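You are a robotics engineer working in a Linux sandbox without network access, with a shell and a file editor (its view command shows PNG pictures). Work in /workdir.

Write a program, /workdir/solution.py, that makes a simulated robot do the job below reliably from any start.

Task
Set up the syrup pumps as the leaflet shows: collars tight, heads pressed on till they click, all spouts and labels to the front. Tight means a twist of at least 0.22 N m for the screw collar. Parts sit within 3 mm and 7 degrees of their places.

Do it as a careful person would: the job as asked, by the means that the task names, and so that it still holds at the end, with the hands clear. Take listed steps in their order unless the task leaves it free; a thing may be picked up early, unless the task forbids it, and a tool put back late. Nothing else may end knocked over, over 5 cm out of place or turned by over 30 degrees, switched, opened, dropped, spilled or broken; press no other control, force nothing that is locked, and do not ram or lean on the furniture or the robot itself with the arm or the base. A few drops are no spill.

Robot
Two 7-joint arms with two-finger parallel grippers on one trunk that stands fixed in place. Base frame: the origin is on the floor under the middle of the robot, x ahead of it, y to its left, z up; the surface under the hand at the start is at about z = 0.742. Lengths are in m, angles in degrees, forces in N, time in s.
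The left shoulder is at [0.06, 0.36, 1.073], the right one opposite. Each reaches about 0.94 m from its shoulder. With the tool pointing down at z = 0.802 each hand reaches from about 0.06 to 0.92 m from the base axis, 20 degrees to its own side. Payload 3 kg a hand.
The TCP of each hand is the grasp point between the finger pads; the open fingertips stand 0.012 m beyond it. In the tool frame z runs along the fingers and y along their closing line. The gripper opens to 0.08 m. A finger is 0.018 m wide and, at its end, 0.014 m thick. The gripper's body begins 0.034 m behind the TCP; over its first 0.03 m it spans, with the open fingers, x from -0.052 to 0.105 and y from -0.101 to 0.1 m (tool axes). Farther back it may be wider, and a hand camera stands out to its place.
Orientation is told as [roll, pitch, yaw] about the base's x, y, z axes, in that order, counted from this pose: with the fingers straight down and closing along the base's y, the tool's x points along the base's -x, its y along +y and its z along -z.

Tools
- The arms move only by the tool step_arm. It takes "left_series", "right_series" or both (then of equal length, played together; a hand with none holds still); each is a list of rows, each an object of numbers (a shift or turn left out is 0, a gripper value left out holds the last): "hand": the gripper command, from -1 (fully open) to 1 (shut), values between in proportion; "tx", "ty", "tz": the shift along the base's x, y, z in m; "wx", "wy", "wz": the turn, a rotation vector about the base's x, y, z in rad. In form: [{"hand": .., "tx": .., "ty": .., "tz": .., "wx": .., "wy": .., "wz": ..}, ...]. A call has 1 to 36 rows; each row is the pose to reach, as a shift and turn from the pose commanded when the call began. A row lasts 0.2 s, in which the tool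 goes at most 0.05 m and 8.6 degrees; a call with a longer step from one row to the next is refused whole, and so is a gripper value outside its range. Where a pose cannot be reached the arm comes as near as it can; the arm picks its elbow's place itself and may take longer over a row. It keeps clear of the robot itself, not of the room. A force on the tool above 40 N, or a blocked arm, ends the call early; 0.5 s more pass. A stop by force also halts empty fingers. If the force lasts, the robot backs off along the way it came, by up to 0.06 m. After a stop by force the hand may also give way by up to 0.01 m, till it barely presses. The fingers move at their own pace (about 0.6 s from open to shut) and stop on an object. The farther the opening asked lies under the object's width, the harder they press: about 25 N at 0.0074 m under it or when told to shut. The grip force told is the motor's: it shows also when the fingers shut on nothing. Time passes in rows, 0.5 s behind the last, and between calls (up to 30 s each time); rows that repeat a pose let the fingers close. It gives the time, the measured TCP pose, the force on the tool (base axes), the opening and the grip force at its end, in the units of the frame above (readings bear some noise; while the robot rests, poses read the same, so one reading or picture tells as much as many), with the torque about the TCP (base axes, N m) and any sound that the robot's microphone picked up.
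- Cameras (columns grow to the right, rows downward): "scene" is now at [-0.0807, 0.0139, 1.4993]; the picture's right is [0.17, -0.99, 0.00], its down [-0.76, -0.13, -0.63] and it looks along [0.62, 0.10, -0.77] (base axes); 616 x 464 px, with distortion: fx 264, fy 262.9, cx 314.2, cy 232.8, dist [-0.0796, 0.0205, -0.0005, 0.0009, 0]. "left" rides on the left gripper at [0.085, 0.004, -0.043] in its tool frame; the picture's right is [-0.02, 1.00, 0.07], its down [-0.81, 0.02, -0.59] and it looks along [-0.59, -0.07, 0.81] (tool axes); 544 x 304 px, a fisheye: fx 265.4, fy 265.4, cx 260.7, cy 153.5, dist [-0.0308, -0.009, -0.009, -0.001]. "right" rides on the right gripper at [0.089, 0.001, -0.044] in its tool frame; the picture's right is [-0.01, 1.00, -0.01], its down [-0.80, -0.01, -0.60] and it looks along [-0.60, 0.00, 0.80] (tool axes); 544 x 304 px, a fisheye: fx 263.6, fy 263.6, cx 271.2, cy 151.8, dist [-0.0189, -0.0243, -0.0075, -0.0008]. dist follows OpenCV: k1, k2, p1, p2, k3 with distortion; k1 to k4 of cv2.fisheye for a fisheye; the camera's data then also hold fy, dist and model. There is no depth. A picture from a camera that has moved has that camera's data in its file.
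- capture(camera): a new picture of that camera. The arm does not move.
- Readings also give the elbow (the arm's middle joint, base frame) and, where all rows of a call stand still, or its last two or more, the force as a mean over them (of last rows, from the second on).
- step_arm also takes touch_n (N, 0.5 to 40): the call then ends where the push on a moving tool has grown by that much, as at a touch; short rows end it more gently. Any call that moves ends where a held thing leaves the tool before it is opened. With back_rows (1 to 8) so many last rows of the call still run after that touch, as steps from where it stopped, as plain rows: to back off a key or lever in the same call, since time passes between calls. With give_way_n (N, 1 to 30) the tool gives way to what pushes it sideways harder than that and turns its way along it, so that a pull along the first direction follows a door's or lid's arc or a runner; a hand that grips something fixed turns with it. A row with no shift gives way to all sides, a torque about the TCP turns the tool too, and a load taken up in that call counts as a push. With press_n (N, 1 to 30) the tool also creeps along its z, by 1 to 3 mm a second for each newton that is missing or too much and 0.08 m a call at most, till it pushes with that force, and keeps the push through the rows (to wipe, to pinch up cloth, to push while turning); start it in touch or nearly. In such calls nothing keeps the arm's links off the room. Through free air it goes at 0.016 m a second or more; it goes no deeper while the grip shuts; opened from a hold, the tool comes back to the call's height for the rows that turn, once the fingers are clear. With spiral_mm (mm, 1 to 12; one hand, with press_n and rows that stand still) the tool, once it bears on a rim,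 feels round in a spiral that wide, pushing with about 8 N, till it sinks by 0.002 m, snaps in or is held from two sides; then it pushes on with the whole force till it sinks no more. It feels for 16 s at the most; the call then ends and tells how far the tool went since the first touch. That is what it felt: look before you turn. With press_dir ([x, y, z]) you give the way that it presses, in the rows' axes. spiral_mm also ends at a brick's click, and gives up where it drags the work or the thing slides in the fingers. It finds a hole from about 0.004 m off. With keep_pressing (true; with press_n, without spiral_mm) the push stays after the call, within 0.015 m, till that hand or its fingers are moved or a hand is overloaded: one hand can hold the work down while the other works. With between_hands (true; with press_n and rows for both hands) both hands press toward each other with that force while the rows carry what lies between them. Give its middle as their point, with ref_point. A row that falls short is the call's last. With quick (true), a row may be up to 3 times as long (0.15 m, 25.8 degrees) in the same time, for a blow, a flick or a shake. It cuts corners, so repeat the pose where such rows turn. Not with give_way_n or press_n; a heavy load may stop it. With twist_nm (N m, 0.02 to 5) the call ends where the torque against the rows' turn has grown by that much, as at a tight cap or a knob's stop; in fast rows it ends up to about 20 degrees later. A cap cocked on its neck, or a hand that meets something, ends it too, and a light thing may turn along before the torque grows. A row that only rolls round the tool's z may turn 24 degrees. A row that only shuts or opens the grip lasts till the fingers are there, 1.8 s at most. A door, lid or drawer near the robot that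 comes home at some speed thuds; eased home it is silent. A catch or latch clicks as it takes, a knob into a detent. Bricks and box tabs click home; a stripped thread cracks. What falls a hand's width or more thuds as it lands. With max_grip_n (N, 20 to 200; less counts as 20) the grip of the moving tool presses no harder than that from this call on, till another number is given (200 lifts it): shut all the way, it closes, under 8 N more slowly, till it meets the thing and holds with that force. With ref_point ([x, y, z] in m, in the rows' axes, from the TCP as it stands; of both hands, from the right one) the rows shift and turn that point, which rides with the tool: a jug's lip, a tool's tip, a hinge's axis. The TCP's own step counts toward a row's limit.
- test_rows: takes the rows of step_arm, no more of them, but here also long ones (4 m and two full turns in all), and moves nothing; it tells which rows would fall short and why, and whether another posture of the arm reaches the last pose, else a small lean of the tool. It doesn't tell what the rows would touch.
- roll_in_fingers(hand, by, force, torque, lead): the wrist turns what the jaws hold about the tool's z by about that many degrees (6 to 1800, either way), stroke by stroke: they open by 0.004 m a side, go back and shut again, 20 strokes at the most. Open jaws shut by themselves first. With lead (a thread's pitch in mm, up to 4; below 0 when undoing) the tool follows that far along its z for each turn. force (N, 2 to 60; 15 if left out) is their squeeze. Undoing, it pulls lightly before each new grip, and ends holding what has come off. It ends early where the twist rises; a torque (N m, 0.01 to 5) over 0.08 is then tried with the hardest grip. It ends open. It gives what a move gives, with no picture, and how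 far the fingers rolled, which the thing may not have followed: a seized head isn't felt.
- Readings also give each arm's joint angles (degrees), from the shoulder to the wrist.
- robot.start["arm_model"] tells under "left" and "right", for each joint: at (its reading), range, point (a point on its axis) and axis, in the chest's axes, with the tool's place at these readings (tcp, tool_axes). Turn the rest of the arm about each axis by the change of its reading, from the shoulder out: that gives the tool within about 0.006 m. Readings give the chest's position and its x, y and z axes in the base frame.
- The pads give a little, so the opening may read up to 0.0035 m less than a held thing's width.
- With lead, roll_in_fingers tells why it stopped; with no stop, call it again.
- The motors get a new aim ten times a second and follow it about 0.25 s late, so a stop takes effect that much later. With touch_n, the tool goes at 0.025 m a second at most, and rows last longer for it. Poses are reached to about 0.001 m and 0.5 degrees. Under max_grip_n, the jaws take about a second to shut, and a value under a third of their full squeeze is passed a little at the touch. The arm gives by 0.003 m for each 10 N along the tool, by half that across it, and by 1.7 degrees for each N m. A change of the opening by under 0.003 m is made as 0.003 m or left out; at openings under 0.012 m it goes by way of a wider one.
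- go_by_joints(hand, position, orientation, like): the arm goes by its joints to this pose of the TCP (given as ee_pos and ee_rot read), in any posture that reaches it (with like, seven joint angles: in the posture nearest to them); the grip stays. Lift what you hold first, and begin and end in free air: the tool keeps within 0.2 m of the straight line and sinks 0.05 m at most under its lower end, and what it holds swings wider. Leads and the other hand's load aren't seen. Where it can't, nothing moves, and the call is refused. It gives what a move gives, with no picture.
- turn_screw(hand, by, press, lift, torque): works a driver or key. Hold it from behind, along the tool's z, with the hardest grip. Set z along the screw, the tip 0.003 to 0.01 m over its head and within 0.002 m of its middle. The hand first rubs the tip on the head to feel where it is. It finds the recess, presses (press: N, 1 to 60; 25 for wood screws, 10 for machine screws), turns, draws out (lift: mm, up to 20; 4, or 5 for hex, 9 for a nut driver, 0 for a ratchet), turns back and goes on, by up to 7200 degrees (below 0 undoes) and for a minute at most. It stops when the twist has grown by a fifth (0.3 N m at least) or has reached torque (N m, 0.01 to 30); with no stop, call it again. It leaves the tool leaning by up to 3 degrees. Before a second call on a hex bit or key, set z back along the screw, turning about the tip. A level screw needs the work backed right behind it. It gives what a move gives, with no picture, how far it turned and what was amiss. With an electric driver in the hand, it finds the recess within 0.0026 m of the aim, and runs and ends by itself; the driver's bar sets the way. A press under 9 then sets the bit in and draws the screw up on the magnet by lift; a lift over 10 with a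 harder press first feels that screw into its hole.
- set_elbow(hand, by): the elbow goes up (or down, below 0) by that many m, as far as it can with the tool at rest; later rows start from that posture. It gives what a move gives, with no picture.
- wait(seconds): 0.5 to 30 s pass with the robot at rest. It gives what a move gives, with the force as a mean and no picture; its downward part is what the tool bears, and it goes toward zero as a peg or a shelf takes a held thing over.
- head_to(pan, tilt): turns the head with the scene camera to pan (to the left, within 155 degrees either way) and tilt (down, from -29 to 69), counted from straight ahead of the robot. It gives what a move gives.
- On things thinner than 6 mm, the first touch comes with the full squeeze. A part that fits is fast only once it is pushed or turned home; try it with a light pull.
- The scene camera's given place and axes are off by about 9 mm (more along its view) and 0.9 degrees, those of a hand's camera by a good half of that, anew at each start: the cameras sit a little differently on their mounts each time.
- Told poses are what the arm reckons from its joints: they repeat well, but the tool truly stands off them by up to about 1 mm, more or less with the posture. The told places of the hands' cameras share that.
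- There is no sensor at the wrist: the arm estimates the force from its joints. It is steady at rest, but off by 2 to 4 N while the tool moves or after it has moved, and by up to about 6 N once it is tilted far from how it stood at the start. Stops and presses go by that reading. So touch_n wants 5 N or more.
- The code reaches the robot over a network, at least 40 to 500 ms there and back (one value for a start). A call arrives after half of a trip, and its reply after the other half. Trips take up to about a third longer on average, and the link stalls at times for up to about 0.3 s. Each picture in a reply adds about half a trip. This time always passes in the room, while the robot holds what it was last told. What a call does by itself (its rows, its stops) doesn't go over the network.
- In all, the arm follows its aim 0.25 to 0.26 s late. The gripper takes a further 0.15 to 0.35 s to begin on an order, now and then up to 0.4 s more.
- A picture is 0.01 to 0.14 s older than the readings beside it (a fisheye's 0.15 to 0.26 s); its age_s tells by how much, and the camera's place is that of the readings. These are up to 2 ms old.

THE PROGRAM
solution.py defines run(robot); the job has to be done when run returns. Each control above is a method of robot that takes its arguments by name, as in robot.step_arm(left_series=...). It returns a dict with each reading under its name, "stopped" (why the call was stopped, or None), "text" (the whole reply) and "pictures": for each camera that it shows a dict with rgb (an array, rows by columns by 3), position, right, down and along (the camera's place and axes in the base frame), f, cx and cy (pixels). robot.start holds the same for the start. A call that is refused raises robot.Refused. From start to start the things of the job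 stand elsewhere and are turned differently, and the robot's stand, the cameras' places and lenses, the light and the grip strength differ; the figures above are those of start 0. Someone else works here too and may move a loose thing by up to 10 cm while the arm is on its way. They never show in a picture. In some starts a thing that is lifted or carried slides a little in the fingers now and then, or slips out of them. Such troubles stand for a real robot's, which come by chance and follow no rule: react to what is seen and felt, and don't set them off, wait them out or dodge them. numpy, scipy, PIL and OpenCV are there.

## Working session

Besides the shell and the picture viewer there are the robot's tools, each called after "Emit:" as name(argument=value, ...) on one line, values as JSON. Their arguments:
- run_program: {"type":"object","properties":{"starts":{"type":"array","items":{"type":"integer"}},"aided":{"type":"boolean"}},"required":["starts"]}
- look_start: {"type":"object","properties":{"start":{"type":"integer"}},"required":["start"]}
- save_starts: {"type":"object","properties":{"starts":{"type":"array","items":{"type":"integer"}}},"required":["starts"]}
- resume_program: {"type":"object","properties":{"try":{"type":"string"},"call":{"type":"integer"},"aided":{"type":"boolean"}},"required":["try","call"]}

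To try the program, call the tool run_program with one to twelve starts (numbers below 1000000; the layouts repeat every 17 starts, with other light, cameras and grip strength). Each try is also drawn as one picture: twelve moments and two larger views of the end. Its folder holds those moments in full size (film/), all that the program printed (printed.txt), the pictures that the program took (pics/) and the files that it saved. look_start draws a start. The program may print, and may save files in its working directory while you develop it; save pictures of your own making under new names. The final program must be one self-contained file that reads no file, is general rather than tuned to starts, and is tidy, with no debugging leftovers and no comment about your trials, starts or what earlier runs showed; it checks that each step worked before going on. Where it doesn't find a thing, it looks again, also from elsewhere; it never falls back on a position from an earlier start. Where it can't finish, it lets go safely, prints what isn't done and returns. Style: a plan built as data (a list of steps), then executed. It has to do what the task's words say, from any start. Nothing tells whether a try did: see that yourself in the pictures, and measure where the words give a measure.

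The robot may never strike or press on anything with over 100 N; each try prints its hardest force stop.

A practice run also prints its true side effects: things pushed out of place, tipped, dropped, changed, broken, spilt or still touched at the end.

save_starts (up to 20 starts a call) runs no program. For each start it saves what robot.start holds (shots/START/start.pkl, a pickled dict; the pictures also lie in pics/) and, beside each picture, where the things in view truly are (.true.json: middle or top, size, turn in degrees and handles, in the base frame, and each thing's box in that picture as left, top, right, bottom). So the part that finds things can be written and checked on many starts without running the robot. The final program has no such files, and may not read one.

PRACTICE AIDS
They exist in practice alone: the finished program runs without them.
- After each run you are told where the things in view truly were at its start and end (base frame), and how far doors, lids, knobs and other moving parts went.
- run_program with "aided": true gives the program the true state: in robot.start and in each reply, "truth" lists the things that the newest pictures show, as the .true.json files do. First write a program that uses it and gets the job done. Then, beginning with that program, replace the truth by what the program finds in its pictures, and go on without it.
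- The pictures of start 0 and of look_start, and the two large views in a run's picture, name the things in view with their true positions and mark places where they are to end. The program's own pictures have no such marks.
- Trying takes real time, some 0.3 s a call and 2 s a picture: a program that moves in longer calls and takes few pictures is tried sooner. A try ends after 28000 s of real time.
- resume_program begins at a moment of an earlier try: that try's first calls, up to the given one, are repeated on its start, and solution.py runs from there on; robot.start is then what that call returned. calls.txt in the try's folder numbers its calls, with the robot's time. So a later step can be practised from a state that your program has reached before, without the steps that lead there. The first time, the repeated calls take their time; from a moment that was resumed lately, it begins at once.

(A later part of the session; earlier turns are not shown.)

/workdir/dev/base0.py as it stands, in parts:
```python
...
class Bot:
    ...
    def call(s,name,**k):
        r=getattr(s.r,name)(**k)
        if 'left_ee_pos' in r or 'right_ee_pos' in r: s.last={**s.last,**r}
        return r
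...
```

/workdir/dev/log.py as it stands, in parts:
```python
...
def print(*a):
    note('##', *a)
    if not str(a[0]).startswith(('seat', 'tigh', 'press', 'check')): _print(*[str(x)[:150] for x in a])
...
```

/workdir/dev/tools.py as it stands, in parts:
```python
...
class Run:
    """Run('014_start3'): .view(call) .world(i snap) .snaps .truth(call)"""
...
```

```bash
cd /workdir && cat src/60_* dev/log.py dev/tools.py
```

```text
# ---------------------------------------------------------------------------------------------- moving and looking

# The things to find, with how many there are of each, in the order in which they are best told apart.
INVENTORY = (("bottle", 3), ("stand", 1), ("holder", 1), ("board", 1), ("trough", 1), ("plate", 3), ("stem", 3),
             ("collar", 3), ("head", 3))

# Views as (how far to the arm's own side the target lies, distance, yaw, lean): of the table, and round the rack.
OVERVIEWS = ((0.08, 0.44, 20, 15), (0.33, 0.42, 0, 5))
RACK_VIEWS = ((0, 0.29, -30, 12), (0, 0.25, 75, 22), (0, 0.31, 155, 18), (0.29, 0.40, 165, 18), (0.29, 0.36, 80, 28))
LONGEST_HOP = 0.45
TABLE_MIDDLE = (0.57, 0.07, NOMINAL_TABLE)
REBOUND = 0.8 * MM      # how far the tool rests above a surface after it has touched it


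class Rig:
    """Both arms: moves them over the things, one at a time, and looks with their cameras."""

    def __init__(self, robot):
        self.link = Link(robot)
        self.world = World()
        self.arms = [Arm(self.link, side) for side in SIDES]
        self.planner = Planner(self.world, self.arms)
        for arm, partner in zip(self.arms, reversed(self.arms)):
            arm.partner = partner

    def park(self, but=None):
        for arm in self.arms:
            if arm is not but and gap_between(arm.pose, arm.home)[0] > 0.02:
                self.travel(arm, arm.home, alone=False)

    def leeway(self, arm, tools):
        """How far the gripper and its load are above everything else at each of the poses."""
        points = gripper_cloud(tools)
        if arm.load is not None:
            load = [arm.load.at(tool @ inverse(arm.grip.tool)).to_base(arm.load.shape.cloud[::5]) for tool in tools]
            points = np.concatenate([points, load], axis=1)
        return self.world.headroom(points, but=[arm.load]).min(1)

    def skyway(self, arm, target):
        """Poses from above the tool to above the target that pass over everything, as level as the reach allows."""
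        way = np.array([arm.pose, *arm.route(target, TRAVEL_SPEED)])
        straight, needed = way[:, 2, 3].copy(), way[:, 2, 3] - self.leeway(arm, way)
        apart = np.abs(np.arange(len(way)) - np.arange(len(way))[:, None])
        for slope in (0, 0.01, 0.025):
            way[:, 2, 3] = np.maximum(straight, (needed - slope * apart).max(1))
            if arm.kinematics.solve(way[[0, -1]])[1].min() > 0:
                break
        return way

    def travel(self, arm, target, opening=None, alone=True):
        """Goes up, across in as few hops as stay above everything, and down to the target."""
        if alone:
            self.park(but=arm)
        way, here = self.skyway(arm, target), 0
        postures, spare = arm.kinematics.solve(way)
        arm.move(way[0])
        while here < len(way) - 1:
            here = next((i for i in range(len(way) - 1, here + 1, -1)
                         if spare[i] > 0 and gap_between(arm.pose, way[i])[0] < LONGEST_HOP
                         and self.leeway(arm, arm.kinematics.sweep(arm.joints, postures[i])).min() > -0.01), here + 1)
            arm.hop(way[here], postures[here])
        if opening is not None and abs(opening - arm.opening) > 2 * MM:
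            arm.set_opening(opening)
        among_things = max(-self.leeway(arm, [target])[0], 0)
        if arm.pose[2, 3] > target[2, 3] + among_things + 0.02:
            arm.move(shift(among_things * Z) @ target, TRAVEL_SPEED / 2)
        if arm.pose[2, 3] > target[2, 3] + 2 * MM:
            arm.creep(target)

    def tour(self, centre, stops):
        """Pictures by both hands from the stops round the centre pose, drawn in where they are out of reach."""
        views = []
        for arm, (aside, distance, yaw, lean) in itertools.product(self.arms, stops):
            target = apply(centre, (0, arm.outward * aside, 0.01))
            tool = arm.viewpoint(target, distance, -arm.outward * yaw, lean)
            tools = [shift(unit((arm.shoulder - target) * (1, 1, 0)) * back) @ tool for back in np.arange(0, 0.3, 0.02)]
            free = self.world.headroom(gripper_cloud(tools)).min(1) > -0.03
            for index in np.flatnonzero(free & (arm.spare(tools) > 8))[:1]:
                self.travel(arm, tools[index], FULL_OPENING)
                views.append(arm.picture())
        return views

    def look(self, points, earlier=(), but=(), facing=None):
        """A close, clear picture of the points from another side than the earlier ones, or of a face with this normal."""
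        middle, others = points.mean(0), self.world.bodies(but=but)
        nearest = max(0.17, 2.3 * np.linalg.norm(points - middle, axis=1).max())
        sample = points[::len(points) // 16 + 1]
        options = []
        for arm in self.arms:
            tools = np.array([[arm.viewpoint(middle, nearest + more, yaw, lean) for more in np.arange(0, 0.25, 0.025)]
                              for yaw in range(0, 360, 20) for lean in (-16, 0, 16)])
            free = self.world.headroom(gripper_cloud(tools)[..., ::4, :]).min(-1) > 0
            free &= self.world.off_the_walls(tools)
            free[free] = arm.spare(tools[free]) > 12
            for tool in (row[usable.argmax()] for row, usable in zip(tools, free) if usable.any()):
                eye = (tool @ arm.camera)[:3, 3]
                seen = np.mean(np.min([body.entry(eye, sample) for body in others], axis=0) > 0.98)
                news = min([rises(angle_between(eye - middle, view.eye - middle), 0, 55) for view in earlier] + [1])
                square = 1.0 if facing is None else unit(eye - middle) @ facing - 0.3
                effort = gap_between(arm.pose, tool)[0] + gap_between(arm.pose, tool)[1] / 1000
                options.append(((seen + 0.02) * news * square / np.linalg.norm(eye - middle) / (1 + effort), arm, tool))
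        if not options:
            raise Trouble("no hand gets a view of the place")
        _, arm, tool = max(options, key=lambda option: option[0])
        self.travel(arm, tool, FULL_OPENING)
        return arm.picture()

    def looks(self, points, count, but=(), earlier=()):
        """The earlier views and so many more."""
        views = list(earlier)
        for _ in range(count):
            views.append(self.look(points, views, but))
        return views

    def find_rack(self):
        """Finds the rack and the leaflet from high up; returns the pictures."""
        world, views = self.world, []
        for aside in ((0, 0, 0), (0.08, 0.06, 0), (-0.08, -0.06, 0)):
            views += self.tour(shift(np.add(TABLE_MIDDLE, aside)), OVERVIEWS)
            learn_table_tint(views, world.table)
            world.find_table(views)
            trials = [trial.at(trial.pose @ turn(Z, spin)) for trial in world.candidates("rack", views, 4)
                      for spin in (0, 180)]
            merits = [np.mean(sorted(fit(trial.at(trial.pose), [view], [], FREE_SLACK, (20, 14, 10, 8, 6, 4, 3, 3))
                                     for view in views)[-2:]) for trial in trials]
            if trials and max(merits) > 0.28:
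                world.known = [trials[np.argmax(merits)]]
                calibrate(world, views, world.known, (20, 14, 10, 7, 5))
                world.known += world.find_leaflet(views)
                for arm in self.arms:
                    arm.home = arm.parking_place(np.clip(0.5 - abs(world.known[0].middle - arm.shoulder)[1], 0, 0.2))
                return views
        raise Trouble("the rack is not in sight")

    def touch_rack(self):
        """Finds the table's height by touching the floor of the rack's tray with the fingertips."""
        world, rack = self.world, self.world.bodies("rack")[0]
        spots = [rack.at(rack.pose @ shift(np.array([TRAY_X, y, FLOOR]) * MM * rack.scale)).pose for y in (-40, 0, 40)]
        tools = [shift(FINGERTIP * MM * Z) @ spot @ turn(Z, yaw) @ DOWN for spot in spots for yaw in (0, 180)]
        options = [(min(spare / 30, 1) + 50 * clearance(shift(-5 * MM * Z) @ tool, 0, world.cloud(but=[rack])), arm, tool)
                   for arm in self.arms for spare, tool in zip(arm.spare(tools), tools)]
        _, arm, tool = max(options, key=lambda option: option[0])
        self.travel(arm, shift(15 * MM * Z) @ tool, opening=0)
        if not arm.feel(shift(-15 * MM * Z) @ tool):
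            raise Trouble("the rack's floor was not felt")
        world.resize(1, arm.pose[2, 3] - tool[2, 3] - REBOUND)
        world.table_slack = 0.001 * MM
        arm.move(shift(30 * MM * Z) @ tool)

    def take_stock(self, views, inventory=INVENTORY):
        """Finds the things of the inventory, looking again from other places while a part is missing."""
        world, rack = self.world, self.world.bodies("rack")[0]
        for aside in ((0, 0, 0), (-0.1, 0, 0), (0.1, 0, 0)):
            if any(aside):
                views = views + self.tour(rack.pose @ shift(aside), RACK_VIEWS[2:] + OVERVIEWS)
            missing = [kind for kind, count in inventory if not world.gather(kind, count, views) and kind in GRIPS]
            if not missing:
                break
        for kind in PRINTS:
            if len(world.bodies(kind)) == 3:
                world.tell_flavours(world.bodies(kind), views)

    def survey(self):
        """Finds everything on the table and calibrates the cameras on the way."""
        world = self.world
        views = self.find_rack()
        racks = world.bodies("rack")
        views += self.tour(racks[0].pose, RACK_VIEWS)
        calibrate(world, views, racks, (12, 8, 6, 4, 3))
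        for arm in self.arms:
            arm.mount.known = True
        calibrate(world, views, racks, (3, 3, 2, 2))
        for kind, count in INVENTORY[:2]:
            world.gather(kind, count, views)
        self.touch_rack()
        calibrate(world, views, racks, (8, 6, 4, 3, 3, 2, 2, 2))
        world.known = racks + (world.find_leaflet(views) or world.bodies("leaflet"))
        world.find_table(views)
        self.take_stock(views)

    def read_order(self):
        """The flavours from left to right as the leaflet shows them."""
        world, rack, views = self.world, self.world.bodies("rack")[0], []
        for _ in range(5):
            leaflets = world.bodies("leaflet")
            if leaflets:
                panel = leaflet_panel(leaflets[0], 5, 7).reshape(-1, 3)
                views.append(self.look(panel, views, leaflets, apply(pose(leaflets[0].pose[:3, :3]), (-0.88, 0, 0.48))))
                order = read_leaflet(leaflets[0], views[-1])
                if order:
                    return order
            views.append(self.look(rack.to_base(box((200, 330), (0, 400), (0, 150)) * MM), views, leaflets, -X))
            world.known = world.bodies(but=leaflets)
            world.known += world.find_leaflet(views) or leaflets
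        raise Trouble("the leaflet can't be read")

    def search_for(self, part, views, radius):
        """Looks for a lost part within the radius of its last place."""
        world = self.world
        spot = np.array([*part.middle[:2], world.table])
        if radius < 0.2:
            views = views + self.looks(spot + lathe((radius, 0.02), (radius / 2, 0.02), sides=8), 5, but=[part])
        else:
            views = self.tour(world.bodies("rack")[0].pose @ shift((0.1 - radius / 4) * X), RACK_VIEWS + OVERVIEWS)
        world.find_again(part, views, np.clip([spot[:2] - radius, spot[:2] + radius], *WORK_AREA))

    def locate(self, part):
        """Measures the part where it was last seen, or else searches in ever wider rounds; returns close views."""
        world, views = self.world, []
        for radius in (0.13, 0.3, 0.8, None):
            if not part.fallen:
                views = self.looks(world.open_points(part), 2, but=[part])
                if part.steady and world.confirm(part, views):
                    return views
                views = self.looks(world.open_points(part), 2, but=[part], earlier=views)
                if world.remeasure(part, views):
                    return views
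            if radius and not part.fast:
                self.search_for(part, views, radius)
        raise Impasse(f"the {part.kind} is not to be found")

    def find_print(self, part, views):
        """Turns the model's front to the part's label or lettering, looking at face after face till that is clear."""
        faces, others = faces_of(part), self.world.bodies(but=[part])
        unvisited = [face for face in faces if face.pose[2, 0] < 0.5]
        while True:
            scores = {face: print_score(face, views, others) for face in faces}
            best, second = sorted(faces, key=lambda face: -scores[face])[:2]
            if scores[best] > scores[second] + 0.3 or not unvisited:
                part.pose = best.pose
                return
            face = max(unvisited, key=scores.get)
            unvisited.remove(face)
            views = views + [self.look(face.to_base(print_patches(part)[0]), (), [part], -face.pose[:3, 0])]


# ---- development logging
import re, pickle, time, traceback
np.set_printoptions(suppress=True, precision=4, linewidth=200)
LOG = []; TRUTH = {}; _out = open('log.txt', 'w'); _print = print; SNAPS = []
def note(*a): _print(f'[{len(LOG)}]', *a, file=_out, flush=True)
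def print(*a):
    note('##', *a)
    if not str(a[0]).startswith(('seat', 'tigh', 'press', 'check')): _print(*[str(x)[:150] for x in a])
def _err(b):
    c = [t for t in TRUTH.get('t') or [] if t['name'].endswith(b.kind) and (not b.flavour or b.flavour in t['name'])]
    if not c: return ''
    t = min(c, key=lambda t: np.linalg.norm(b.middle - t['centre'])); per = {'trough': 180, 'stem': 1e-9, 'collar': 1e-9}.get(b.kind, 360)
    return 'err %.1f %.1f %.1f yaw %.0f tilt %.0f/%.0f' % (*(b.middle - t['centre']) * 1e3, (heading(-b.pose[:3, 1]) - t['yaw'] + per / 2) % per - per / 2, angle_between(b.pose[:3, 2], Z), t['tilt'])
def _wrap(owner, name, after=None, before=None):
    old = globals()[name] if owner is None else getattr(owner, name)
    def new(*a, **k):
        if before: before(*a, **k)
        r = old(*a, **k)
        if after: after(r, *a, **k)
        return r
    globals().__setitem__(name, new) if owner is None else setattr(owner, name, new)
def _called(r, s, name, **k):
    d = dict(r)
    if d.get('pictures'): d['pictures'] = {c: {**p, 'rgb': cv2.imencode('.png', np.asarray(p['rgb'], np.uint8))[1]} for c, p in d['pictures'].items()}
    d.pop('arm_model', None); d['text'] = '\n'.join(l for l in d['text'].split('\n') if not l.startswith(('left', 'right', 'chest', 'head pan', 't:', 'truth')))
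    LOG.append((name, k, d))
    if name == 'capture': TRUTH['t'] = r.get('truth')
    h = k.get('hand') or ('left' if 'left_series' in k else 'right')
    if d['text'].strip() and name not in ('capture', 'wait'): note('   ', name, h, np.array(r[h + '_ee_pos']), 'F', r[h + '_wrist_force'], re.sub(r' \(.*asked; the commanded.*got', ' touch', d['text']).replace('\n', ' | ')[:110])
_wrap(Link, 'call', _called)
_wrap(Arm, 'picture', lambda v, a: setattr(v, 'call', len(LOG)))
M = []; _wrap(None, 'fit', lambda r, *a, **k: M.append(round(r, 2)))
def _snap(tag, w, part, views): SNAPS.append((len(LOG), tag, [(b.kind, b.flavour, b.pose, b.scale, b.steady, b.fast) for b in w.known], w.known.index(part) if part in w.known else None, [v.call for v in views], {k: w.known.index(b) for j in JOBS for k, b in j.chosen.items()}, len(STEPS) - 1))
def _soft(owner, name, text, views):
    old = getattr(owner, name)
    def new(s, *a, **k):
        part = a[0].load if isinstance(a[0], Arm) else a[0]; p0 = part.pose; _snap(name, getattr(s, 'world', s), part, views(*a)); M.clear(); r = None
        try:
            r = old(s, *a, **k); return r
        finally: note('  ', name, r if r is not None else '', text(part), 'moved %.1f %.1f' % (gap_between(p0, part.pose)[0] * 1e3, gap_between(p0, part.pose)[1]), _err(part))
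    setattr(owner, name, new)
_m = lambda p: ' '.join(map(str, M[:3])) + (f' max {max(M)}' if len(M) > 3 else '')
_wrap(None, 'print_score', lambda r, *a: M.append(round(r, 2))); _wrap(None, 'table_shows_through', lambda r, b, *a, **k: r and note('   table shows through', b.kind))
_soft(World, 'confirm', _m, lambda b, v: v); _soft(World, 'remeasure', _m, lambda b, v: v); _soft(Hands, 'measure_load', _m, lambda a: [type('V', (), {'call': len(LOG) + 1})]); _soft(Rig, 'find_print', lambda p: ' '.join(map(str, M[-4:])), lambda b, v: v)
_soft(Rig, 'search_for', lambda p: '', lambda b, v, r: v); _wrap(Rig, 'search_for', lambda r, s, p, *a: note('   ->', p.middle.round(3)))
_wrap(Planner, 'legs', lambda r, s, p, *a, **k: note('   legs', [(l.arm.side, round(l.grip.width * 1e3), round(l.grip.cost, 1), 'rough' if l.grip.rough else 'lean', round(angle_between((l.place @ l.grip.tool)[:3, 2], -Z)), l.place[:3, 3].round(3).tolist()) for l in r[0]], r[1], 'from', p.middle.round(3)))
JOBS = []; STEPS = []; _wrap(Job, '__init__', lambda r, s, rig: JOBS.append(s))
def _step(s, step): STEPS.append(step); _snap('step', s.world, None, []); note('STEP', step, 't', round(s.rig.link.readings['t']), 'cpu', round(time.process_time()))
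_wrap(Job, 'carry_out', before=_step); _wrap(Job, 'recover', lambda r, s, step: (_snap('recovered', s.world, None, []), note('   recovered')))
_wrap(Hands, 'lower', lambda r, s, a, g: note('   lowered', ((a.load.pose - g)[:3, 3] * 1e3).round(1)))
TQ = []; _wrap(Arm, 'mean_torque', lambda r, a, n: TQ.append(f'{r:.2f}'))
_wind = Hands.wind_up
def _wound(a): TQ.clear(); r = _wind(a); note('   wind_up %.2f:' % r, *TQ); return r
Hands.wind_up = staticmethod(_wound)
_call = Link.call
def _refusable(s, name, **k):
    try: return _call(s, name, **k)
    except Refusal as e: REFUSED.append(len(LOG)); note('   REFUSED', k.get('hand'), np.round(k.get('position', 0), 2), str(e)[:90]); raise
Link.call = _refusable; REFUSED = []
RIGS = []; _wrap(Rig, '__init__', lambda r, s, robot: RIGS.append(s))
def _surveyed(r, s):
    w = s.world; T = {}
    for n, k, d in LOG:
        for t in d.get('truth') or []: T[t['name'], tuple(np.round(t['centre'], 2))] = t
    TRUTH['t'] = list(T.values()); note('table', round(w.table, 4), [t['foot_top_z'][0] for t in T.values() if 'bottle' in t['name']][:1], 'scale', round(w.scale, 3)); _snap('survey', w, None, [])
    for b in w.known: note('  ', b.flavour or '', b.kind, b.middle.round(3), _err(b))
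_wrap(Rig, 'survey', _surveyed)
_run = run
def run(robot):
    try: _run(robot)
    except Exception: print(traceback.format_exc()[-140:]); note(traceback.format_exc())
    finally:
        r = RIGS[0]; note('END cpu', round(time.process_time()))
        pickle.dump({'start': dict(robot.start), 'log': LOG, 'snaps': SNAPS, 'world': (r.world.table, r.world.scale, r.world.outline, r.world.bare), 'homes': [a.home for a in r.arms], 'refused': REFUSED, 'mounts': {a.side: (a.mount.error, a.mount.table_tint) for a in r.arms}}, open('log.pkl', 'wb'))
import sys,pickle,time,glob,json; sys.path.insert(0,'/workdir/dev')
import lib
from lib import *
np.set_printoptions(suppress=True,linewidth=200)
def overlay(v,bodies,sc=2,others=None,reach=None,crop=None,flip=True):
    im=cv2.resize(np.clip(v.image,0,255).astype(np.uint8)[...,::-1],None,fx=sc,fy=sc,interpolation=cv2.INTER_CUBIC)
    for b in bodies:
        e=visible_edges(b,v,[o for o in (others or bodies) if o is not b],b.kind in('rack','trough'),2000)
        for p in e.pixels: cv2.circle(im,tuple(np.int32(((p+.5)*sc-.5)*16)),10,(0,255,0),-1,cv2.LINE_AA,4)
        if reach:
            o,m=match_edges(b,v,e,reach)
            for p,w in zip(e.pixels+e.normals*o[:,None],m):
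                if w>.3: cv2.circle(im,tuple(np.int32(((p+.5)*sc-.5)*16)),8,(0,0,255),-1,cv2.LINE_AA,4)
    if crop:
        c=v.project(bodies[0].middle)[0]*sc; im=cv2.getRectSubPix(im,(crop[0],crop[1]),(float(round(np.clip(c[0],0,im.shape[1]-1))),float(round(np.clip(c[1],0,im.shape[0]-1)))))
    return np.ascontiguousarray(im[::-1,::-1] if flip else im)
def grid(ims,cols,out):
    H=max(i.shape[0] for i in ims);W=max(i.shape[1] for i in ims)
    ims=[np.pad(i,((0,H-i.shape[0]),(0,W-i.shape[1]),(0,0))) for i in ims]
    while len(ims)%cols: ims.append(ims[0]*0)
    cv2.imwrite(out,np.vstack([np.hstack(ims[i:i+cols]) for i in range(0,len(ims),cols)]))
def truth_bodies(truth):
    s=[t['size'][0]/.22 for t in truth if 'trough' in t['name']]+[t['size'][2]/.155 for t in truth if 'stem' in t['name']][:1]; s=np.mean(s); out=[]
    for t in truth:
        if t['name'].split()[-1] not in('trough','plate','bottle','stem','collar','head'): continue
        a,k=t['name'].split(); sh=shape_of(k); R=turn(Z,t['yaw']+(90 if k!='plate' else 90))
        b=Body(k,sh,shift(t['centre'])@R@shift(-s*sh.middle),s,COLOURS[k],a if a in FLAVOURS else None); b.tilt=t['tilt']; out.append(b)
    return out
def tool_of(r,h): return pose(Rotation.from_euler('xyz',r[h+'_ee_rot'],degrees=True).as_matrix(),r[h+'_ee_pos'])@DOWN
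SURV=[34,35,36,20,21,22,23,24,25,26,27,28,29,30,31]
def load_survey(n):
    d=pickle.load(open(glob.glob(f'/workdir/runs/00[67]_start{n}/survey.pkl')[-1],'rb')); M={h:Mount() for h in SIDES}; V=[]
    for x in d[1:]:
        h=x['cam']; V.append(View(x['pic'],M[h],tool_of(x['read'],h),.08)); V[-1].side=h
    return V,M,d[0]['truth']
PAL=dict(vivid=(60,0,255),dark=(0,0,0),white=(255,255,255),wood=(0,170,0),table=(200,120,60))
def labels(v,flip=True):
    c=v.colours; im=sum(c[k][...,None]*np.array(PAL[k]) for k in PAL)+np.clip(1-sum(c[k] for k in PAL),0,1)[...,None]*128
    return np.clip(im,0,255).astype(np.uint8)[::-1,::-1]
def load_cal(n):
    V,M,T=load_survey(n); W=World(); W.scale,W.table,rp,m=pickle.load(open('/workdir/tmp/cals.pkl','rb'))[n]; W.table_slack=1e-6
    for h in M: M[h].error,M[h].table_tint=m[h]; M[h].known=True
    W.known.append(replace(W.new_body('rack'),pose=rp)); return W,V,T
def best_views(b,V,k=1): return sorted([v for v in V if v.unhidden(b.to_base(b.shape.corners),[]).all()] or V,key=lambda v:np.linalg.norm(v.eye-b.middle))[:k]
from scipy.spatial import cKDTree
def paramfit(P,mk,inst,reaches,slack=LEVEL_SLACK,spacing=4.):
    """inst: (body, views, others)"""
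    K=list(P); n=len(K); S=lambda P:Shape(mk(type('g',(),P)),spacing)
    for reach in reaches:
        sh=S(P); tree=cKDTree(sh.edge_points); D=[]
        for k in K:
            s2=S({**P,k:P[k]+.002}); dd,i=cKDTree(s2.edge_points).query(sh.edge_points); D.append(np.where(dd[:,None]<1e-5,(s2.edge_points[i]-sh.edge_points)/.002,0))
        D=np.array(D); N=n+6*len(inst); A=np.zeros((N,N)); g=np.zeros(N); A[range(n),range(n)]=.5; res=[]
        for j,(b,V,oth) in enumerate(inst):
            b.shape=sh; Db=b.scale*D@b.pose[:3,:3].T; wv=n+6*j+np.arange(6); wh=np.r_[np.arange(n),wv]; A[wv,wv]+=1/slack**2; ws=[]
            for v in V:
                e,o,w=edge_equations(b,v,oth,reach); idx=tree.query(b.to_model(e.points))[1]
                rows=np.column_stack([np.einsum('kni,ni->nk',Db[:,idx],e.gains),motion_rows(e,b.pose[:3,3])])
                A[np.ix_(wh,wh)]+=.25*rows.T@(rows*w[:,None]); g[wh]+=.25*rows.T@(o*w); ws+=list(w)
            res.append(np.mean(ws))
        st=np.linalg.solve(A,g)
        for i,k in enumerate(K): P[k]+=st[i]
        for j,(b,V,oth) in enumerate(inst): b.pose=nudged(b.pose,st[n+6*j:][:6])
    print(np.round(res,2),{k:round(float(x),1) for k,x in P.items()})
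def line_pose(bs,z):
    p=np.array(sorted([b.pose[:3,3] for b in bs],key=lambda c:c[1])); return shift((*(p[0]+p[-1])[:2]/2,z))@turn(Z,heading(p[-1]-p[0])-90)
def err(b,T):
    c=[t for t in T if t['name'].endswith(b.kind) and (not b.flavour or b.flavour in t['name'])]
    if not c: return None
    t=min(c,key=lambda t:np.linalg.norm(b.middle-t['centre'])); per={'trough':180,'stem':1e-9,'collar':1e-9}.get(b.kind,360)
    return np.r_[(b.middle-t['centre'])*1e3,(heading(-b.pose[:3,1])-t['yaw']+per/2)%per-per/2,angle_between(b.pose[:3,2],Z)-t['tilt']].round(1)
def load_found(n): return [Body(k,shape_of(k),p,s,COLOURS[k],f) for k,f,p,s in pickle.load(open(f'/workdir/tmp/found{n}.pkl','rb'))]
def crops(b,views,oth,size=95,sc=2,reach=None):
    ims=[]
    for v in views:
        p=np.clip(v.project(b.middle)[0],size/2-5,v.size-size/2+5).round()
        for im in(overlay(v,[b] if reach else [],sc,oth,reach,flip=False),cv2.resize(labels(v)[::-1,::-1],None,fx=sc,fy=sc)): ims.append(cv2.getRectSubPix(im,(int(size*sc),)*2,tuple(map(float,p*sc))))
    return ims
class Run:
    """Run('014_start3'): .view(call) .world(i snap) .snaps .truth(call)"""
    def __init__(s,name):
        s.name=name; d=pickle.load(open(glob.glob(f'/workdir/runs/*{name}/log.pkl')[-1],'rb')); s.__dict__.update(log=d['log'],snaps=d['snaps'],start=d['start'],w=d['world'],homes=d.get('homes'))
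        s.M={h:Mount(e,True,t) for h,(e,t) in d['mounts'].items()}; s.caps=[i+1 for i,l in enumerate(s.log) if l[0]=='capture']
        cur=dict(s.start)
        for l in s.log: cur.update(l[2]); l[2].update({k:v for k,v in cur.items() if k.startswith(('left_','right_'))})
    @lru_cache(40)
    def view(s,c):
        n,k,d=s.log[c-1]; h=k['camera']; p=d['pictures'][h]; v=View({**p,'rgb':cv2.imdecode(p['rgb'],1)},s.M[h],tool_of(d,h),d[h+'_width']); v.call=c; v.side=h; return v
    def truth(s,c): return s.log[c-1][2].get('truth')
    def at(s,c,tag=None):
        return s.state([x for x in s.snaps if x[0]<=c and tag in(None,x[1])][-1])
    def state(s,x):
        W=World(); W.table,W.scale,W.outline,W.bare=(*s.w,None)[:4]; W.table_slack=1e-6
        W.known=[Body(k,shape_of(k),p,sc,COLOURS[k],f,*r) for k,f,p,sc,*r in x[2]]
        return W,(W.known[x[3]] if x[3] is not None else None),[s.view(i) for i in x[4]]
def fake_rig(r,W):
    class F: start=r.start; Refused=KeyError
    rig=Rig(F); rig.world=rig.planner.world=W
    for a,h in zip(rig.arms,r.homes): a.home=h; a.mount=r.M[a.side]
    return rig
```

```bash
cd /workdir && cp -r src tmp/src_ctx5 && dev/L 020_start1 325 470 170 | head -90
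```

```text
[326] step_arm right [ 0.838 -0.1615 0.8791] F [-1.6, -2.3, 0.7] stopped in row 6 touch
[328] recovered
[340] remeasure True 0.36 0.41 moved 0.2 0.5 err 0.9 0.9 -0.1 yaw -1 tilt 0/0
[352] remeasure True 0.49 0.51 moved 0.5 1.4 err -0.9 -0.2 0.1 yaw -0 tilt 0/0
[352] legs [('right', 14, 0, 'lean', 60, [0.734, 0.267, 0.761])] True from [ 0.839 -0.159 0.826]
[357] confirm True 0.3 0.3 0.33 moved 0.1 0.0 err -0.9 -0.3 0.1 yaw 0 tilt 0/0
[365] measure_load False 0.17 0.18 0.05 max 0.18 moved 0.0 0.0 err 0.0 -0.1 0.2 yaw -0 tilt 0/0
[365] ## seat stem (bay 1): stem is not to be seen in fingers
[372] measure_load True 0.25 0.27 0.04 max 0.27 moved 4.3 1.7 err -1.5 -1.8 0.1 yaw 0 tilt 2/0
[375] lowered [ 0.3 -0.3 0.4]
[377] recovered
[389] remeasure True 0.36 0.4 moved 0.3 0.1 err 1.0 1.1 -0.1 yaw -1 tilt 0/0
[401] remeasure True 0.49 0.52 moved 1.3 2.2 err -0.6 0.7 0.6 yaw 0 tilt 0/0
[401] legs [('right', 14, 0, 'lean', 60, [0.734, 0.267, 0.761])] True from [ 0.839 -0.158 0.827]
[406] confirm True 0.6 0.6 0.69 moved 0.3 0.0 err -0.5 0.5 0.6 yaw -0 tilt 0/0
[409] REFUSED right [0.73 0.27 1.05] go_by_joints was refused: it found no way there; nothing moved
[411] ## seat stem (bay 1): right arm did not arrive: it fell short
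[416] measure_load False 0.17 0.17 0.13 max 0.23 moved 0.0 0.0 err 0.0 -0.7 0.7 yaw -0 tilt 1/1
[418] step_arm right [ 0.8386 -0.1599 0.8799] F [-3.5, -0.5, -1.7] stopped in row 6 touch
[420] recovered
[432] remeasure True 0.35 0.41 moved 0.3 0.3 err 0.8 0.9 -0.1 yaw -2 tilt 0/0
[444] remeasure True 0.45 0.5 moved 0.6 1.3 err -0.5 -0.4 0.5 yaw 0 tilt 1/0
[444] legs [('right', 14, 0, 'lean', 60, [0.734, 0.267, 0.761])] True from [ 0.84 -0.158 0.826]
[449] confirm True 0.3 0.3 0.34 moved 0.2 0.0 err -0.3 -0.5 0.5 yaw -0 tilt 1/0
[456] measure_load False 0.18 0.19 0.07 max 0.19 moved 0.0 0.0 err -0.2 0.1 0.5 yaw -0 tilt 0/0
[456] ## seat stem (bay 1): stem is not to be seen in fingers
[463] measure_load False 0.17 0.23 0.04 max 0.23 moved 0.0 0.0 err 0.3 -0.4 0.0 yaw 0 tilt 1/1
[465] step_arm right [ 0.8392 -0.1597 0.8805] F [-4.0, -1.1, 0.2] stopped in row 6 touch
[467] recovered
```

```bash
cd /workdir && grep -E '##|STEP|REFUSED|search_for|->' runs/020_start1/log.txt | sed 's/   */ /g; s/the //g' | cut -c1-130 | awk '{n=substr($1,2)+0; if(n>=470) print}' | head -90; cat > tmp/t.py <<'E'
from tools import *
r=Run('020_start1')
for c in range(404,413):
    n,k,d=r.log[c-1]; print(c,n,np.round(d['right_ee_pos'],3),np.round(d['right_ee_rot']),np.round(d['right_joint angles']),np.round(k.get('like',0)),d['text'][:100].replace('\n','|'))
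for c in range(357,365):
    n,k,d=r.log[c-1]; print(c,n,np.round(d['right_ee_pos'],3),np.round(d['right_ee_rot']),np.round(d['right_joint angles']),np.round(k.get('like',0)),d['text'][:100].replace('\n','|'))
print(r.start['arm_model']['right']['range'])
E
cd dev && python3 ../tmp/t.py 2>&1 || (cp ../tmp/t.py t_.py; python3 t_.py)
```

```text
[504] ## seat stem (bay 1): stem is not to be seen in fingers
[547] REFUSED right [0.73 0.27 1.05] go_by_joints was refused: it found no way there; nothing moved
[549] ## seat stem (bay 1): right arm did not arrive: it fell short
[595] ## seat stem (bay 1): stem is not to be seen in fingers
[643] ## seat stem (bay 1): stem is not to be seen in fingers
[691] ## seat stem (bay 1): stem is not to be seen in fingers
[740] ## seat stem (bay 1): stem is not to be seen in fingers
[783] REFUSED right [0.73 0.27 1.05] go_by_joints was refused: it found no way there; nothing moved
[785] ## seat stem (bay 1): right arm did not arrive: it fell short
[826] REFUSED right [0.73 0.27 1.05] go_by_joints was refused: it found no way there; nothing moved
[828] ## seat stem (bay 1): right arm did not arrive: it fell short
[875] ## seat stem (bay 1): stem is not to be seen in fingers
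[886] STEP seat stem (bay 2) t 2095 cpu 217
[905] ## seat stem (bay 2): stem is not to be seen in fingers
[951] ## seat stem (bay 2): stem is not to be seen in fingers
[1009] STEP seat stem (bay 3) t 2367 cpu 241
[1035] STEP seat stem (bay 1) t 2421 cpu 247
[1070] REFUSED right [ 0.62 -0.3 1.02] go_by_joints was refused: it found no way there; nothing moved
[1072] ## seat stem (bay 1): right arm did not arrive: it fell short
[1407] STEP seat collar (bay 2) t 3386 cpu 339
[1441] STEP tighten collar (bay 2) t 3475 cpu 342
[1635] STEP seat collar (bay 3) t 3848 cpu 345
[1662] STEP tighten collar (bay 3) t 3915 cpu 348
[1778] STEP seat head (bay 2) t 4196 cpu 350
[1792] ## seat head (bay 2): head is not to be seen in fingers
[1829] search_for moved 64.4 4.6 err 0.3 -0.1 1.2 yaw 0 tilt 5/4
[1829] -> [0.698 0.532 0.77 ]
[1894] STEP press head (bay 2) t 4469 cpu 391
[1894] STEP seat head (bay 3) t 4469 cpu 391
[1913] search_for moved 69.8 108.4 err 25.4 -40.2 7.1 yaw 103 tilt 18/19
[1913] -> [0.683 0.437 0.771]
[1956] search_for moved 2.6 117.1 err 54.1 1.1 15.7 yaw -139 tilt 15/19
[1956] -> [0.712 0.478 0.78 ]
[1999] search_for moved 5.4 136.5 err -2.5 -0.1 5.7 yaw -2 tilt 0/19
[1999] -> [0.655 0.477 0.77 ]
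[2009] ## seat head (bay 3): head is not to be found
[2039] search_for moved 5.0 8.1 err -0.8 0.7 5.6 yaw -2 tilt 8/19
[2039] -> [0.657 0.478 0.77 ]
[2083] search_for moved 2.2 149.7 err 45.6 -34.4 14.9 yaw 148 tilt 16/19
[2083] -> [0.704 0.443 0.779]
[2126] search_for moved 6.7 149.9 err -2.4 0.1 5.7 yaw -2 tilt 0/19
[2126] -> [0.656 0.477 0.77 ]
[2136] ## seat head (bay 3): head is not to be found
[2138] STEP seat head (bay 3) t 4985 cpu 455
[2166] search_for moved 7.6 149.1 err 44.9 -34.4 16.2 yaw 148 tilt 20/19
[2166] -> [0.703 0.443 0.78 ]
[2211] search_for moved 7.6 149.9 err -2.3 0.9 5.7 yaw -3 tilt 0/19
[2211] -> [0.656 0.478 0.77 ]
[2255] search_for moved 0.5 0.6 err -2.6 0.1 5.7 yaw -3 tilt 0/19
[2255] -> [0.655 0.477 0.77 ]
[2265] ## seat head (bay 3): head is not to be found
[2295] search_for moved 7.8 142.9 err 42.1 -36.2 15.6 yaw 141 tilt 19/19
[2295] -> [0.7 0.441 0.78 ]
[2340] search_for moved 1.7 3.3 err 41.4 -37.3 15.9 yaw 140 tilt 17/19
[2340] -> [0.699 0.44 0.78 ]
[2383] search_for moved 7.1 142.0 err -2.6 0.2 5.7 yaw -3 tilt 0/19
[2383] -> [0.655 0.477 0.77 ]
[2393] ## seat head (bay 3): head is not to be found
[2395] STEP check trough (bay 2) t 5526 cpu 519
[2401] STEP check maple plate (bay 1) t 5537 cpu 520
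[2413] STEP check berry plate (bay 2) t 5558 cpu 521
[2422] STEP check honey plate (bay 3) t 5573 cpu 522
[2432] STEP check berry bottle (bay 2) t 5591 cpu 523
[2437] STEP seat stem (bay 1) t 5602 cpu 524
[2772] STEP seat head (bay 3) t 6491 cpu 615
[2803] search_for moved 4.4 4.6 err -1.1 -0.0 8.3 yaw -0 tilt 4/19
[2803] -> [0.657 0.477 0.772]
[2848] search_for moved 4.1 5.0 err -2.2 0.7 5.7 yaw -3 tilt 0/19
[2848] -> [0.656 0.478 0.77 ]
[2892] search_for moved 0.4 1.1 err -2.6 -0.1 5.7 yaw -2 tilt 0/19
[2892] -> [0.655 0.477 0.77 ]
[2902] ## seat head (bay 3): head is not to be found
[2932] search_for moved 4.8 6.9 err -0.8 0.5 6.2 yaw -2 tilt 7/19
[2932] -> [0.657 0.478 0.77 ]
[2976] search_for moved 3.2 159.0 err 48.5 -31.6 17.6 yaw 158 tilt 19/19
[2976] -> [0.707 0.445 0.782]
[3019] search_for moved 7.7 159.0 err -2.7 -0.0 5.7 yaw -3 tilt 0/19
[3019] -> [0.655 0.477 0.77 ]
[3029] ## seat head (bay 3): head is not to be found
[3035] ## Not done: seat stem (bay 1); seat collar (bay 1); tighten collar (bay 1); seat head (bay 1); press head (bay 1); seat he
Traceback (most recent call last):
  File "/workdir/dev/../tmp/t.py", line 1, in <module>
    from tools import *
ModuleNotFoundError: No module named 'tools'
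404 step_arm [ 0.822 -0.186  0.936] [   1.   60. -121.] [ 3. 41.  6. 89. 84. 39. 62.] 0 
405 step_arm [ 0.822 -0.186  0.897] [   1.   60. -121.] [ 4. 45.  5. 88. 87. 40. 58.] 0 
406 capture [ 0.822 -0.186  0.897] [   1.   60. -121.] [ 4. 45.  5. 88. 87. 40. 58.] 0 taken
407 step_arm [ 0.838 -0.159  0.88 ] [   1.   60. -121.] [ 6. 50.  6. 81. 87. 38. 60.] 0 
408 step_arm [ 0.838 -0.16   0.88 ] [   1.   60. -121.] [ 6. 50.  6. 81. 87. 38. 60.] 0 
409 step_arm [ 0.838 -0.16   1.049] [   1.   60. -121.] [ 7. 35.  3. 85. 75. 41. 78.] 0 
410 step_arm [ 0.823 -0.106  1.049] [  0.  60. -78.] [ 4. 69.  7. 26. 53. 91. 84.] 0 
411 step_arm [ 0.824 -0.106  1.049] [  1.  60. -78.] [ 4. 69.  7. 26. 53. 91. 84.] 0 
412 step_arm [ 0.824 -0.106  1.049] [  1.  60. -78.] [ 4. 69.  7. 26. 53. 91. 84.] 0 
357 capture [ 0.822 -0.187  0.897] [ -1. -60.  61.] [   2.   46.    6.   86.   84.   41. -121.] 0 taken
358 step_arm [ 0.837 -0.161  0.88 ] [ -1. -60.  61.] [   4.   51.    7.   80.   84.   40. -120.] 0 
359 step_arm [ 0.837 -0.161  0.88 ] [ -1. -60.  61.] [   4.   51.    7.   80.   84.   40. -120.] 0 
360 step_arm [ 0.837 -0.161  1.049] [ -1. -60.  61.] [   6.   35.    4.   84.   73.   43. -102.] 0 
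361 go_by_joints [0.776 0.087 1.049] [  0. -60.  44.] [ 31.  41.   8.  78.  72.   4. -80.] [ 32.  41.   7.  78.  74.   5. -81.] 
362 go_by_joints [0.732 0.265 1.049] [ -0. -60.  33.] [ 43.  59.  -3.  54. -37.  10.  42.] [ 43.  59.  -4.  54. -36.  10.  42.] 
363 step_arm [0.732 0.266 1.019] [  0. -60.  32.] [ 44.  61.  -6.  53. -37.   8.  46.] 0 
364 step_arm [0.731 0.265 1.008] [  1. -60.  32.] [ 44.  62.  -7.  53. -37.   7.  47.] 0 
[[-164.0, 164.0], [-99.0, 99.0], [-164.0, 164.0], [6.0, 174.0], [-164.0, 164.0], [-33.0, 179.0], [-209.0, 119.0]]
```

```bash
cd /workdir && rm -f dev/t_.py; cat > dev/p <<'E'
#!/bin/bash
# dev/p <<'E' python E : run a snippet with tools imported
cd /workdir; (echo "import sys; sys.path.insert(0,'/workdir/dev'); from tools import *"; cat) > tmp/_s$$.py; python3 tmp/_s$$.py "$@"; rm tmp/_s$$.py
E
chmod +x dev/p; cat dev/v.py; dev/L 020_start1 1778 1925 150; python3 dev/v.py 020_start1:1903,2002,2005,2009
```

```text
"""v.py run:call[:tag] ... -> tmp/a.png : pictures at these calls with the part of the latest snap (green) and the truth's centre (red)"""
import sys; sys.path.insert(0,'/workdir/dev')
from tools import *
ims=[]; R={}; sc=1.5; crop=None; cols=2
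for a in sys.argv[1:]:
    if a[0]=='-': sc,w,h,cols=map(float,a[1:].split(',')); crop=(int(w),int(h)) if w else None; cols=int(cols); continue
    n,cs=a.split(':'); r=R.get(n) or R.setdefault(n,Run(n))
    for c in map(int,cs.split(',')):
        c=max(x for x in r.caps if x<=c); sn=[x for x in r.snaps if c in x[4]] or [x for x in r.snaps if x[0]<=c and x[3] is not None][-1:]
        W,p,_=r.state(sn[0]); im=overlay(r.view(c),[p],sc,W.known,crop=crop); cv2.putText(im,f'{n[-7:]}:{c}',(4,14),0,.5,(0,255,255)); ims.append(im)
grid(ims,cols,'/workdir/tmp/a.png')
[1778] remeasure True 0.44 0.52 moved 1.0 3.7 err -0.1 -0.3 0.0 yaw 0 tilt 0/0
[1778] remeasure True 0.45 0.45 moved 1.3 1.1 err 0.5 0.2 -0.1 yaw 0 tilt 0/0
[1778] remeasure True 0.5 0.55 moved 0.8 1.0 err 0.4 0.2 -0.1 yaw -0 tilt 0/0
[1778] STEP seat head (bay 2) t 4196 cpu 350
[1783] confirm True 0.78 0.77 0.86 moved 0.3 0.1 err 0.4 -0.3 -0.3 yaw 0 tilt 0/0
[1783] legs [('left', 32, 0, 'lean', 0, [0.737, 0.185, 0.9])] True from [0.665 0.476 0.77 ]
[1787] confirm True 0.67 0.67 0.79 moved 0.3 0.0 err 0.6 -0.5 -0.3 yaw 0 tilt 0/0
[1792] measure_load False 0.19 0.22 0.14 max 0.29 moved 0.0 0.0 err 2.5 1.5 -0.4 yaw -4 tilt 0/2
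[1792] ## seat head (bay 2): head is not to be seen in fingers
[1796] table shows through head
[1796] measure_load False 0.3 0.31 0.2 max 0.31 moved 0.0 0.0 err 3.1 0.7 -0.3 yaw -4 tilt 0/2
[1797] step_arm left [0.6929 0.4648 0.7809] F [0.3, -1.7, -0.4] stopped in row 12 touch
[1800] recovered
[1810] remeasure True 0.36 0.39 moved 0.5 1.0 err -0.4 -0.2 0.0 yaw -0 tilt 0/0
[1819] remeasure False 0.21 0.83 moved 0.0 0.0 err 8.6 2.0 5.4 yaw -4 tilt 0/19
[1829] search_for moved 64.4 4.6 err 0.3 -0.1 1.2 yaw 0 tilt 5/4
[1829] -> [0.698 0.532 0.77 ]
[1837] remeasure True 0.86 0.87 moved 0.4 0.0 err 0.6 0.1 1.2 yaw 0 tilt 5/4
[1837] legs [('left', 32, np.float64(0.8), 'rough', 26, [0.705, -0.044, 0.745])] False from [0.699 0.532 0.77 ]
[1841] confirm True 0.84 0.84 0.88 moved 0.1 0.0 err 0.6 0.2 1.2 yaw 0 tilt 5/4
[1850] step_arm left [ 0.7122 -0.0376 0.769 ] F [-1.2, -0.3, -1.0] stopped in row 13 touch
[1866] remeasure True 0.8 0.8 moved 0.9 0.1 err -0.1 -0.3 1.1 yaw 0 tilt 0/0
[1866] legs [('left', 32, 0, 'lean', 0, [0.737, 0.185, 0.9])] True from [ 0.721 -0.07 0.758]
[1873] confirm True 0.51 0.52 0.59 moved 0.2 0.2 err -0.2 -0.1 1.1 yaw 0 tilt 0/0
[1878] measure_load True 0.45 0.45 0.12 max 0.45 moved 0.6 1.2 err 1.3 -0.8 0.2 yaw 1 tilt 1/0
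[1880] step_arm left [0.737 0.185 0.9311] F [0.0, -0.4, -1.8] stopped in row 11 touch
[1880] lowered [0.6 0.3 6.1]
[1881] step_arm left [0.7401 0.1842 0.9248] F [-6.0, 1.1, 29.2] heard: snap
[1894] remeasure True 0.62 0.64 moved 3.7 1.0 err -0.3 -0.5 0.3 yaw -0 tilt 0/0
[1894] STEP press head (bay 2) t 4469 cpu 391
[1894] STEP seat head (bay 3) t 4469 cpu 391
[1899] confirm False 0.02 moved 0.0 0.0 err 42.6 60.5 7.2 yaw -4 tilt 1/19
[1903] remeasure False 0.05 0.05 moved 0.0 0.0 err 42.6 60.5 7.2 yaw -4 tilt 1/19
[1913] search_for moved 69.8 108.4 err 25.4 -40.2 7.1 yaw 103 tilt 18/19
[1913] -> [0.683 0.437 0.771]
[1921] table shows through head
[1921] remeasure False 0.32 0.36 moved 0.0 0.0 err 25.4 -40.2 7.1 yaw 103 tilt 18/19
```

```bash
cd /workdir && dev/L 020_start8 325 520 160 | head -70
```

```text
[326] lowered [0.9 0.2 0.4]
[334] confirm True 0.49 0.49 0.54 moved 0.6 0.0 err 0.7 0.5 0.1 yaw 0 tilt 0/0
[334] STEP seat stem (bay 2) t 768 cpu 99
[338] confirm True 0.35 0.34 0.36 moved 0.3 0.0 err 0.4 0.7 0.3 yaw -0 tilt 0/0
[338] legs [('right', 14, 0, 'lean', 0, [0.66, 0.006, 0.764])] True from [ 0.71 -0.304 0.827]
[343] confirm True 0.53 0.55 0.58 moved 0.4 0.0 err 0.8 0.4 0.3 yaw -0 tilt 0/0
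[347] go_by_joints right [ 0.678 -0.041 1.047] F [0.2, 3.4, 1.2] heard: thud, thud | stopped (right hand): held thing left tool; commanded pose is now measured
[347] ## seat stem (bay 2): stem has slipped out of fingers
[349] recovered
[371] remeasure True 0.47 0.52 moved 0.1 0.4 err 0.8 0.3 -0.3 yaw -0 tilt 0/0
[393] search_for moved 192.5 101.1 err -14.3 -18.7 0.2 yaw -0 tilt 83/83
[393] -> [0.809 0.005 0.76 ]
[409] remeasure False 0.17 0.21 moved 0.0 0.0 err -14.3 -18.7 0.2 yaw -0 tilt 83/83
[442] search_for moved 25.2 1.1 err 1.8 0.8 0.2 yaw -0 tilt 83/83
[442] -> [0.825 0.025 0.76 ]
[460] remeasure True 0.47 0.46 moved 1.7 0.3 err 0.5 0.1 0.2 yaw -0 tilt 83/83
[460] legs [('left', 20, np.float64(0.1), 'rough', 21, [0.418, -0.05, 0.751])] False from [0.823 0.024 0.76 ]
[468] confirm True 0.56 0.55 0.59 moved 0.4 0.2 err 0.5 -0.0 0.2 yaw -0 tilt 83/83
[469] step_arm left [0.82 0.0394 0.7954] F [0.2, 0.1, 1.2] left forearm leant on something, up to 25 N | stops so far: 1 | stopped in row 4 (left hand): arm was
[469] ## seat stem (bay 2): left arm did not arrive: stopped in row 4 (left hand): arm was blocked; commanded pose is now measured one
[470] step_arm left [0.8203 0.0392 0.7966] F [0.5, -0.1, 1.0] stops so far: 1
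[471] step_arm right [ 0.2956 -0.4916 1.1427] F [0.0, -1.1, 1.2] stops so far: 1
[471] recovered
[472] step_arm left [0.8206 0.0391 0.9449] F [-0.6, -0.3, 0.6] stops so far: 1
[473] go_by_joints left [ 0.6604 -0.0092 0.9451] F [0.8, 0.3, 1.1] stops so far: 1
[474] step_arm left [ 0.6605 -0.0091 0.9452] F [0.7, 0.1, 1.3] stops so far: 1
[475] step_arm left [ 0.6603 -0.0091 0.9177] F [-0.9, 0.1, 1.2] stops so far: 1
[477] step_arm left [ 0.6603 -0.0091 0.9417] F [0.3, 0.7, 0.5] stops so far: 1
[478] go_by_joints left [0.7003 0.02 0.9421] F [-0.3, -0.2, 1.8] stops so far: 1
[479] step_arm left [0.7008 0.02 0.9354] F [-0.2, -0.6, 1.8] stops so far: 1
[481] step_arm left [0.7005 0.0203 0.9425] F [-0.4, 0.1, 0.6] stops so far: 1
[482] go_by_joints left [0.6507 0.0347 0.9422] F [0.6, -0.2, 2.3] stops so far: 1
[483] step_arm left [0.6506 0.0357 0.9147] F [0.0, -0.1, 1.8] stops so far: 1
[485] step_arm left [0.6505 0.0358 0.9416] F [0.2, -1.4, 2.0] stops so far: 1
[486] go_by_joints left [ 0.6573 -0.0249 0.9415] F [-1.2, -0.6, 0.6] stops so far: 1
[487] step_arm left [ 0.6574 -0.0251 0.9149] F [-0.2, 0.7, 1.6] stops so far: 1
[488] remeasure True 0.34 0.43 moved 0.3 1.1 err 0.9 -0.0 -0.3 yaw 1 tilt 0/0
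[489] step_arm left [ 0.6574 -0.025 0.9307] F [-0.6, 0.4, 1.4] stops so far: 1
[490] go_by_joints left [0.84 0.0495 0.9298] F [0.0, 0.4, 0.9] stops so far: 1
[491] step_arm left [0.8401 0.0489 0.9109] F [0.0, 0.3, 2.0] stops so far: 1
[493] step_arm left [0.8399 0.049 0.9135] F [-0.6, -0.2, 1.7] stops so far: 1
[494] go_by_joints left [0.7742 0.021 0.925 ] F [0.7, 0.5, 1.4] stops so far: 1
[496] go_by_joints left [0.7956 0.1513 0.9189] F [0.2, -0.2, 0.7] stops so far: 1
[498] go_by_joints left [0.4652 0.3825 1.0639] F [1.3, -0.3, 1.4] stops so far: 1
[499] go_by_joints left [0.2853 0.5079 1.1426] F [1.5, 0.7, 1.5] stops so far: 1
[500] go_by_joints right [ 0.6213 -0.2399 0.9961] F [0.5, -0.6, 2.3] stops so far: 1
[501] go_by_joints right [ 0.8 -0.1032 0.9333] F [-0.6, -0.6, 1.4] stops so far: 1
[502] step_arm right [ 0.7994 -0.1034 0.9164] F [0.5, -1.8, 1.2] stops so far: 1
[503] remeasure True 0.47 0.47 moved 0.2 0.2 err 0.5 -0.2 0.2 yaw -0 tilt 83/83
[503] legs [('left', 22, np.float64(0.1), 'rough', 21, [0.418, -0.05, 0.751])] False from [0.824 0.024 0.76 ]
[504] step_arm right [ 0.7989 -0.1034 0.9341] F [0.3, -0.6, -0.4] stops so far: 1
[505] go_by_joints right [ 0.4735 -0.3544 1.0625] F [0.4, 0.1, 0.0] stops so far: 1
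[506] go_by_joints right [ 0.2954 -0.4921 1.1427] F [0.8, -0.7, -0.1] stops so far: 1
[507] go_by_joints left [0.5736 0.2496 0.9629] F [0.6, 0.1, 0.5] stops so far: 1
[508] go_by_joints left [0.8099 0.0375 0.9312] F [0.1, 1.0, 1.0] stops so far: 1
[509] step_arm left [0.8099 0.0386 0.9304] F [-0.7, 1.0, 1.0] stops so far: 1
[510] step_arm left [0.8099 0.0387 0.816 ] F [-0.1, -0.3, 2.5] stops so far: 1
[511] confirm True 0.54 0.54 0.6 moved 0.2 0.2 err 0.4 -0.3 0.2 yaw 0 tilt 83/83
[512] step_arm left [0.8264 0.034 0.8014] F [-0.9, 0.9, 2.3] left wrist leant on something, up to 68 N | hardest press of base, trunk or arm so far: 44 N | stop
[512] ## seat stem (bay 2): left arm did not arrive: stopped in row 4 (left hand): arm was blocked (hand on something outside); commanded pose is now measured o
[513] step_arm left [0.8262 0.0338 0.8016] F [-0.4, 0.5, 2.3] left wrist leant on something, up to 9 N | hardest press of base, trunk or arm so far: 44 N | stop
[514] step_arm right [ 0.2956 -0.4917 1.1431] F [0.9, 0.1, 1.2] left wrist leant on something, up to 6 N | hardest press of base, trunk or arm so far: 44 N | st
[514] recovered
[515] step_arm left [0.8245 0.034 0.9439] F [-1.3, 1.1, 2.0] left wrist leant on something, up to 6 N | hardest press of base, trunk or arm so far: 44 N | stops
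[516] go_by_joints left [ 0.6608 -0.01 0.9458] F [2.0, -1.1, 2.1] hardest press of base, trunk or arm so far: 44 N | stops so far: 2
[517] step_arm left [ 0.6605 -0.0097 0.9453] F [1.5, -1.1, 2.5] hardest press of base, trunk or arm so far: 44 N | stops so far: 2
[518] step_arm left [ 0.6602 -0.0091 0.9172] F [-0.2, -0.5, 1.4] hardest press of base, trunk or arm so far: 44 N | stops so far: 2
[520] step_arm left [ 0.6603 -0.0091 0.9424] F [1.0, 0.0, 0.6] hardest press of base, trunk or arm so far: 44 N | stops so far: 2
```

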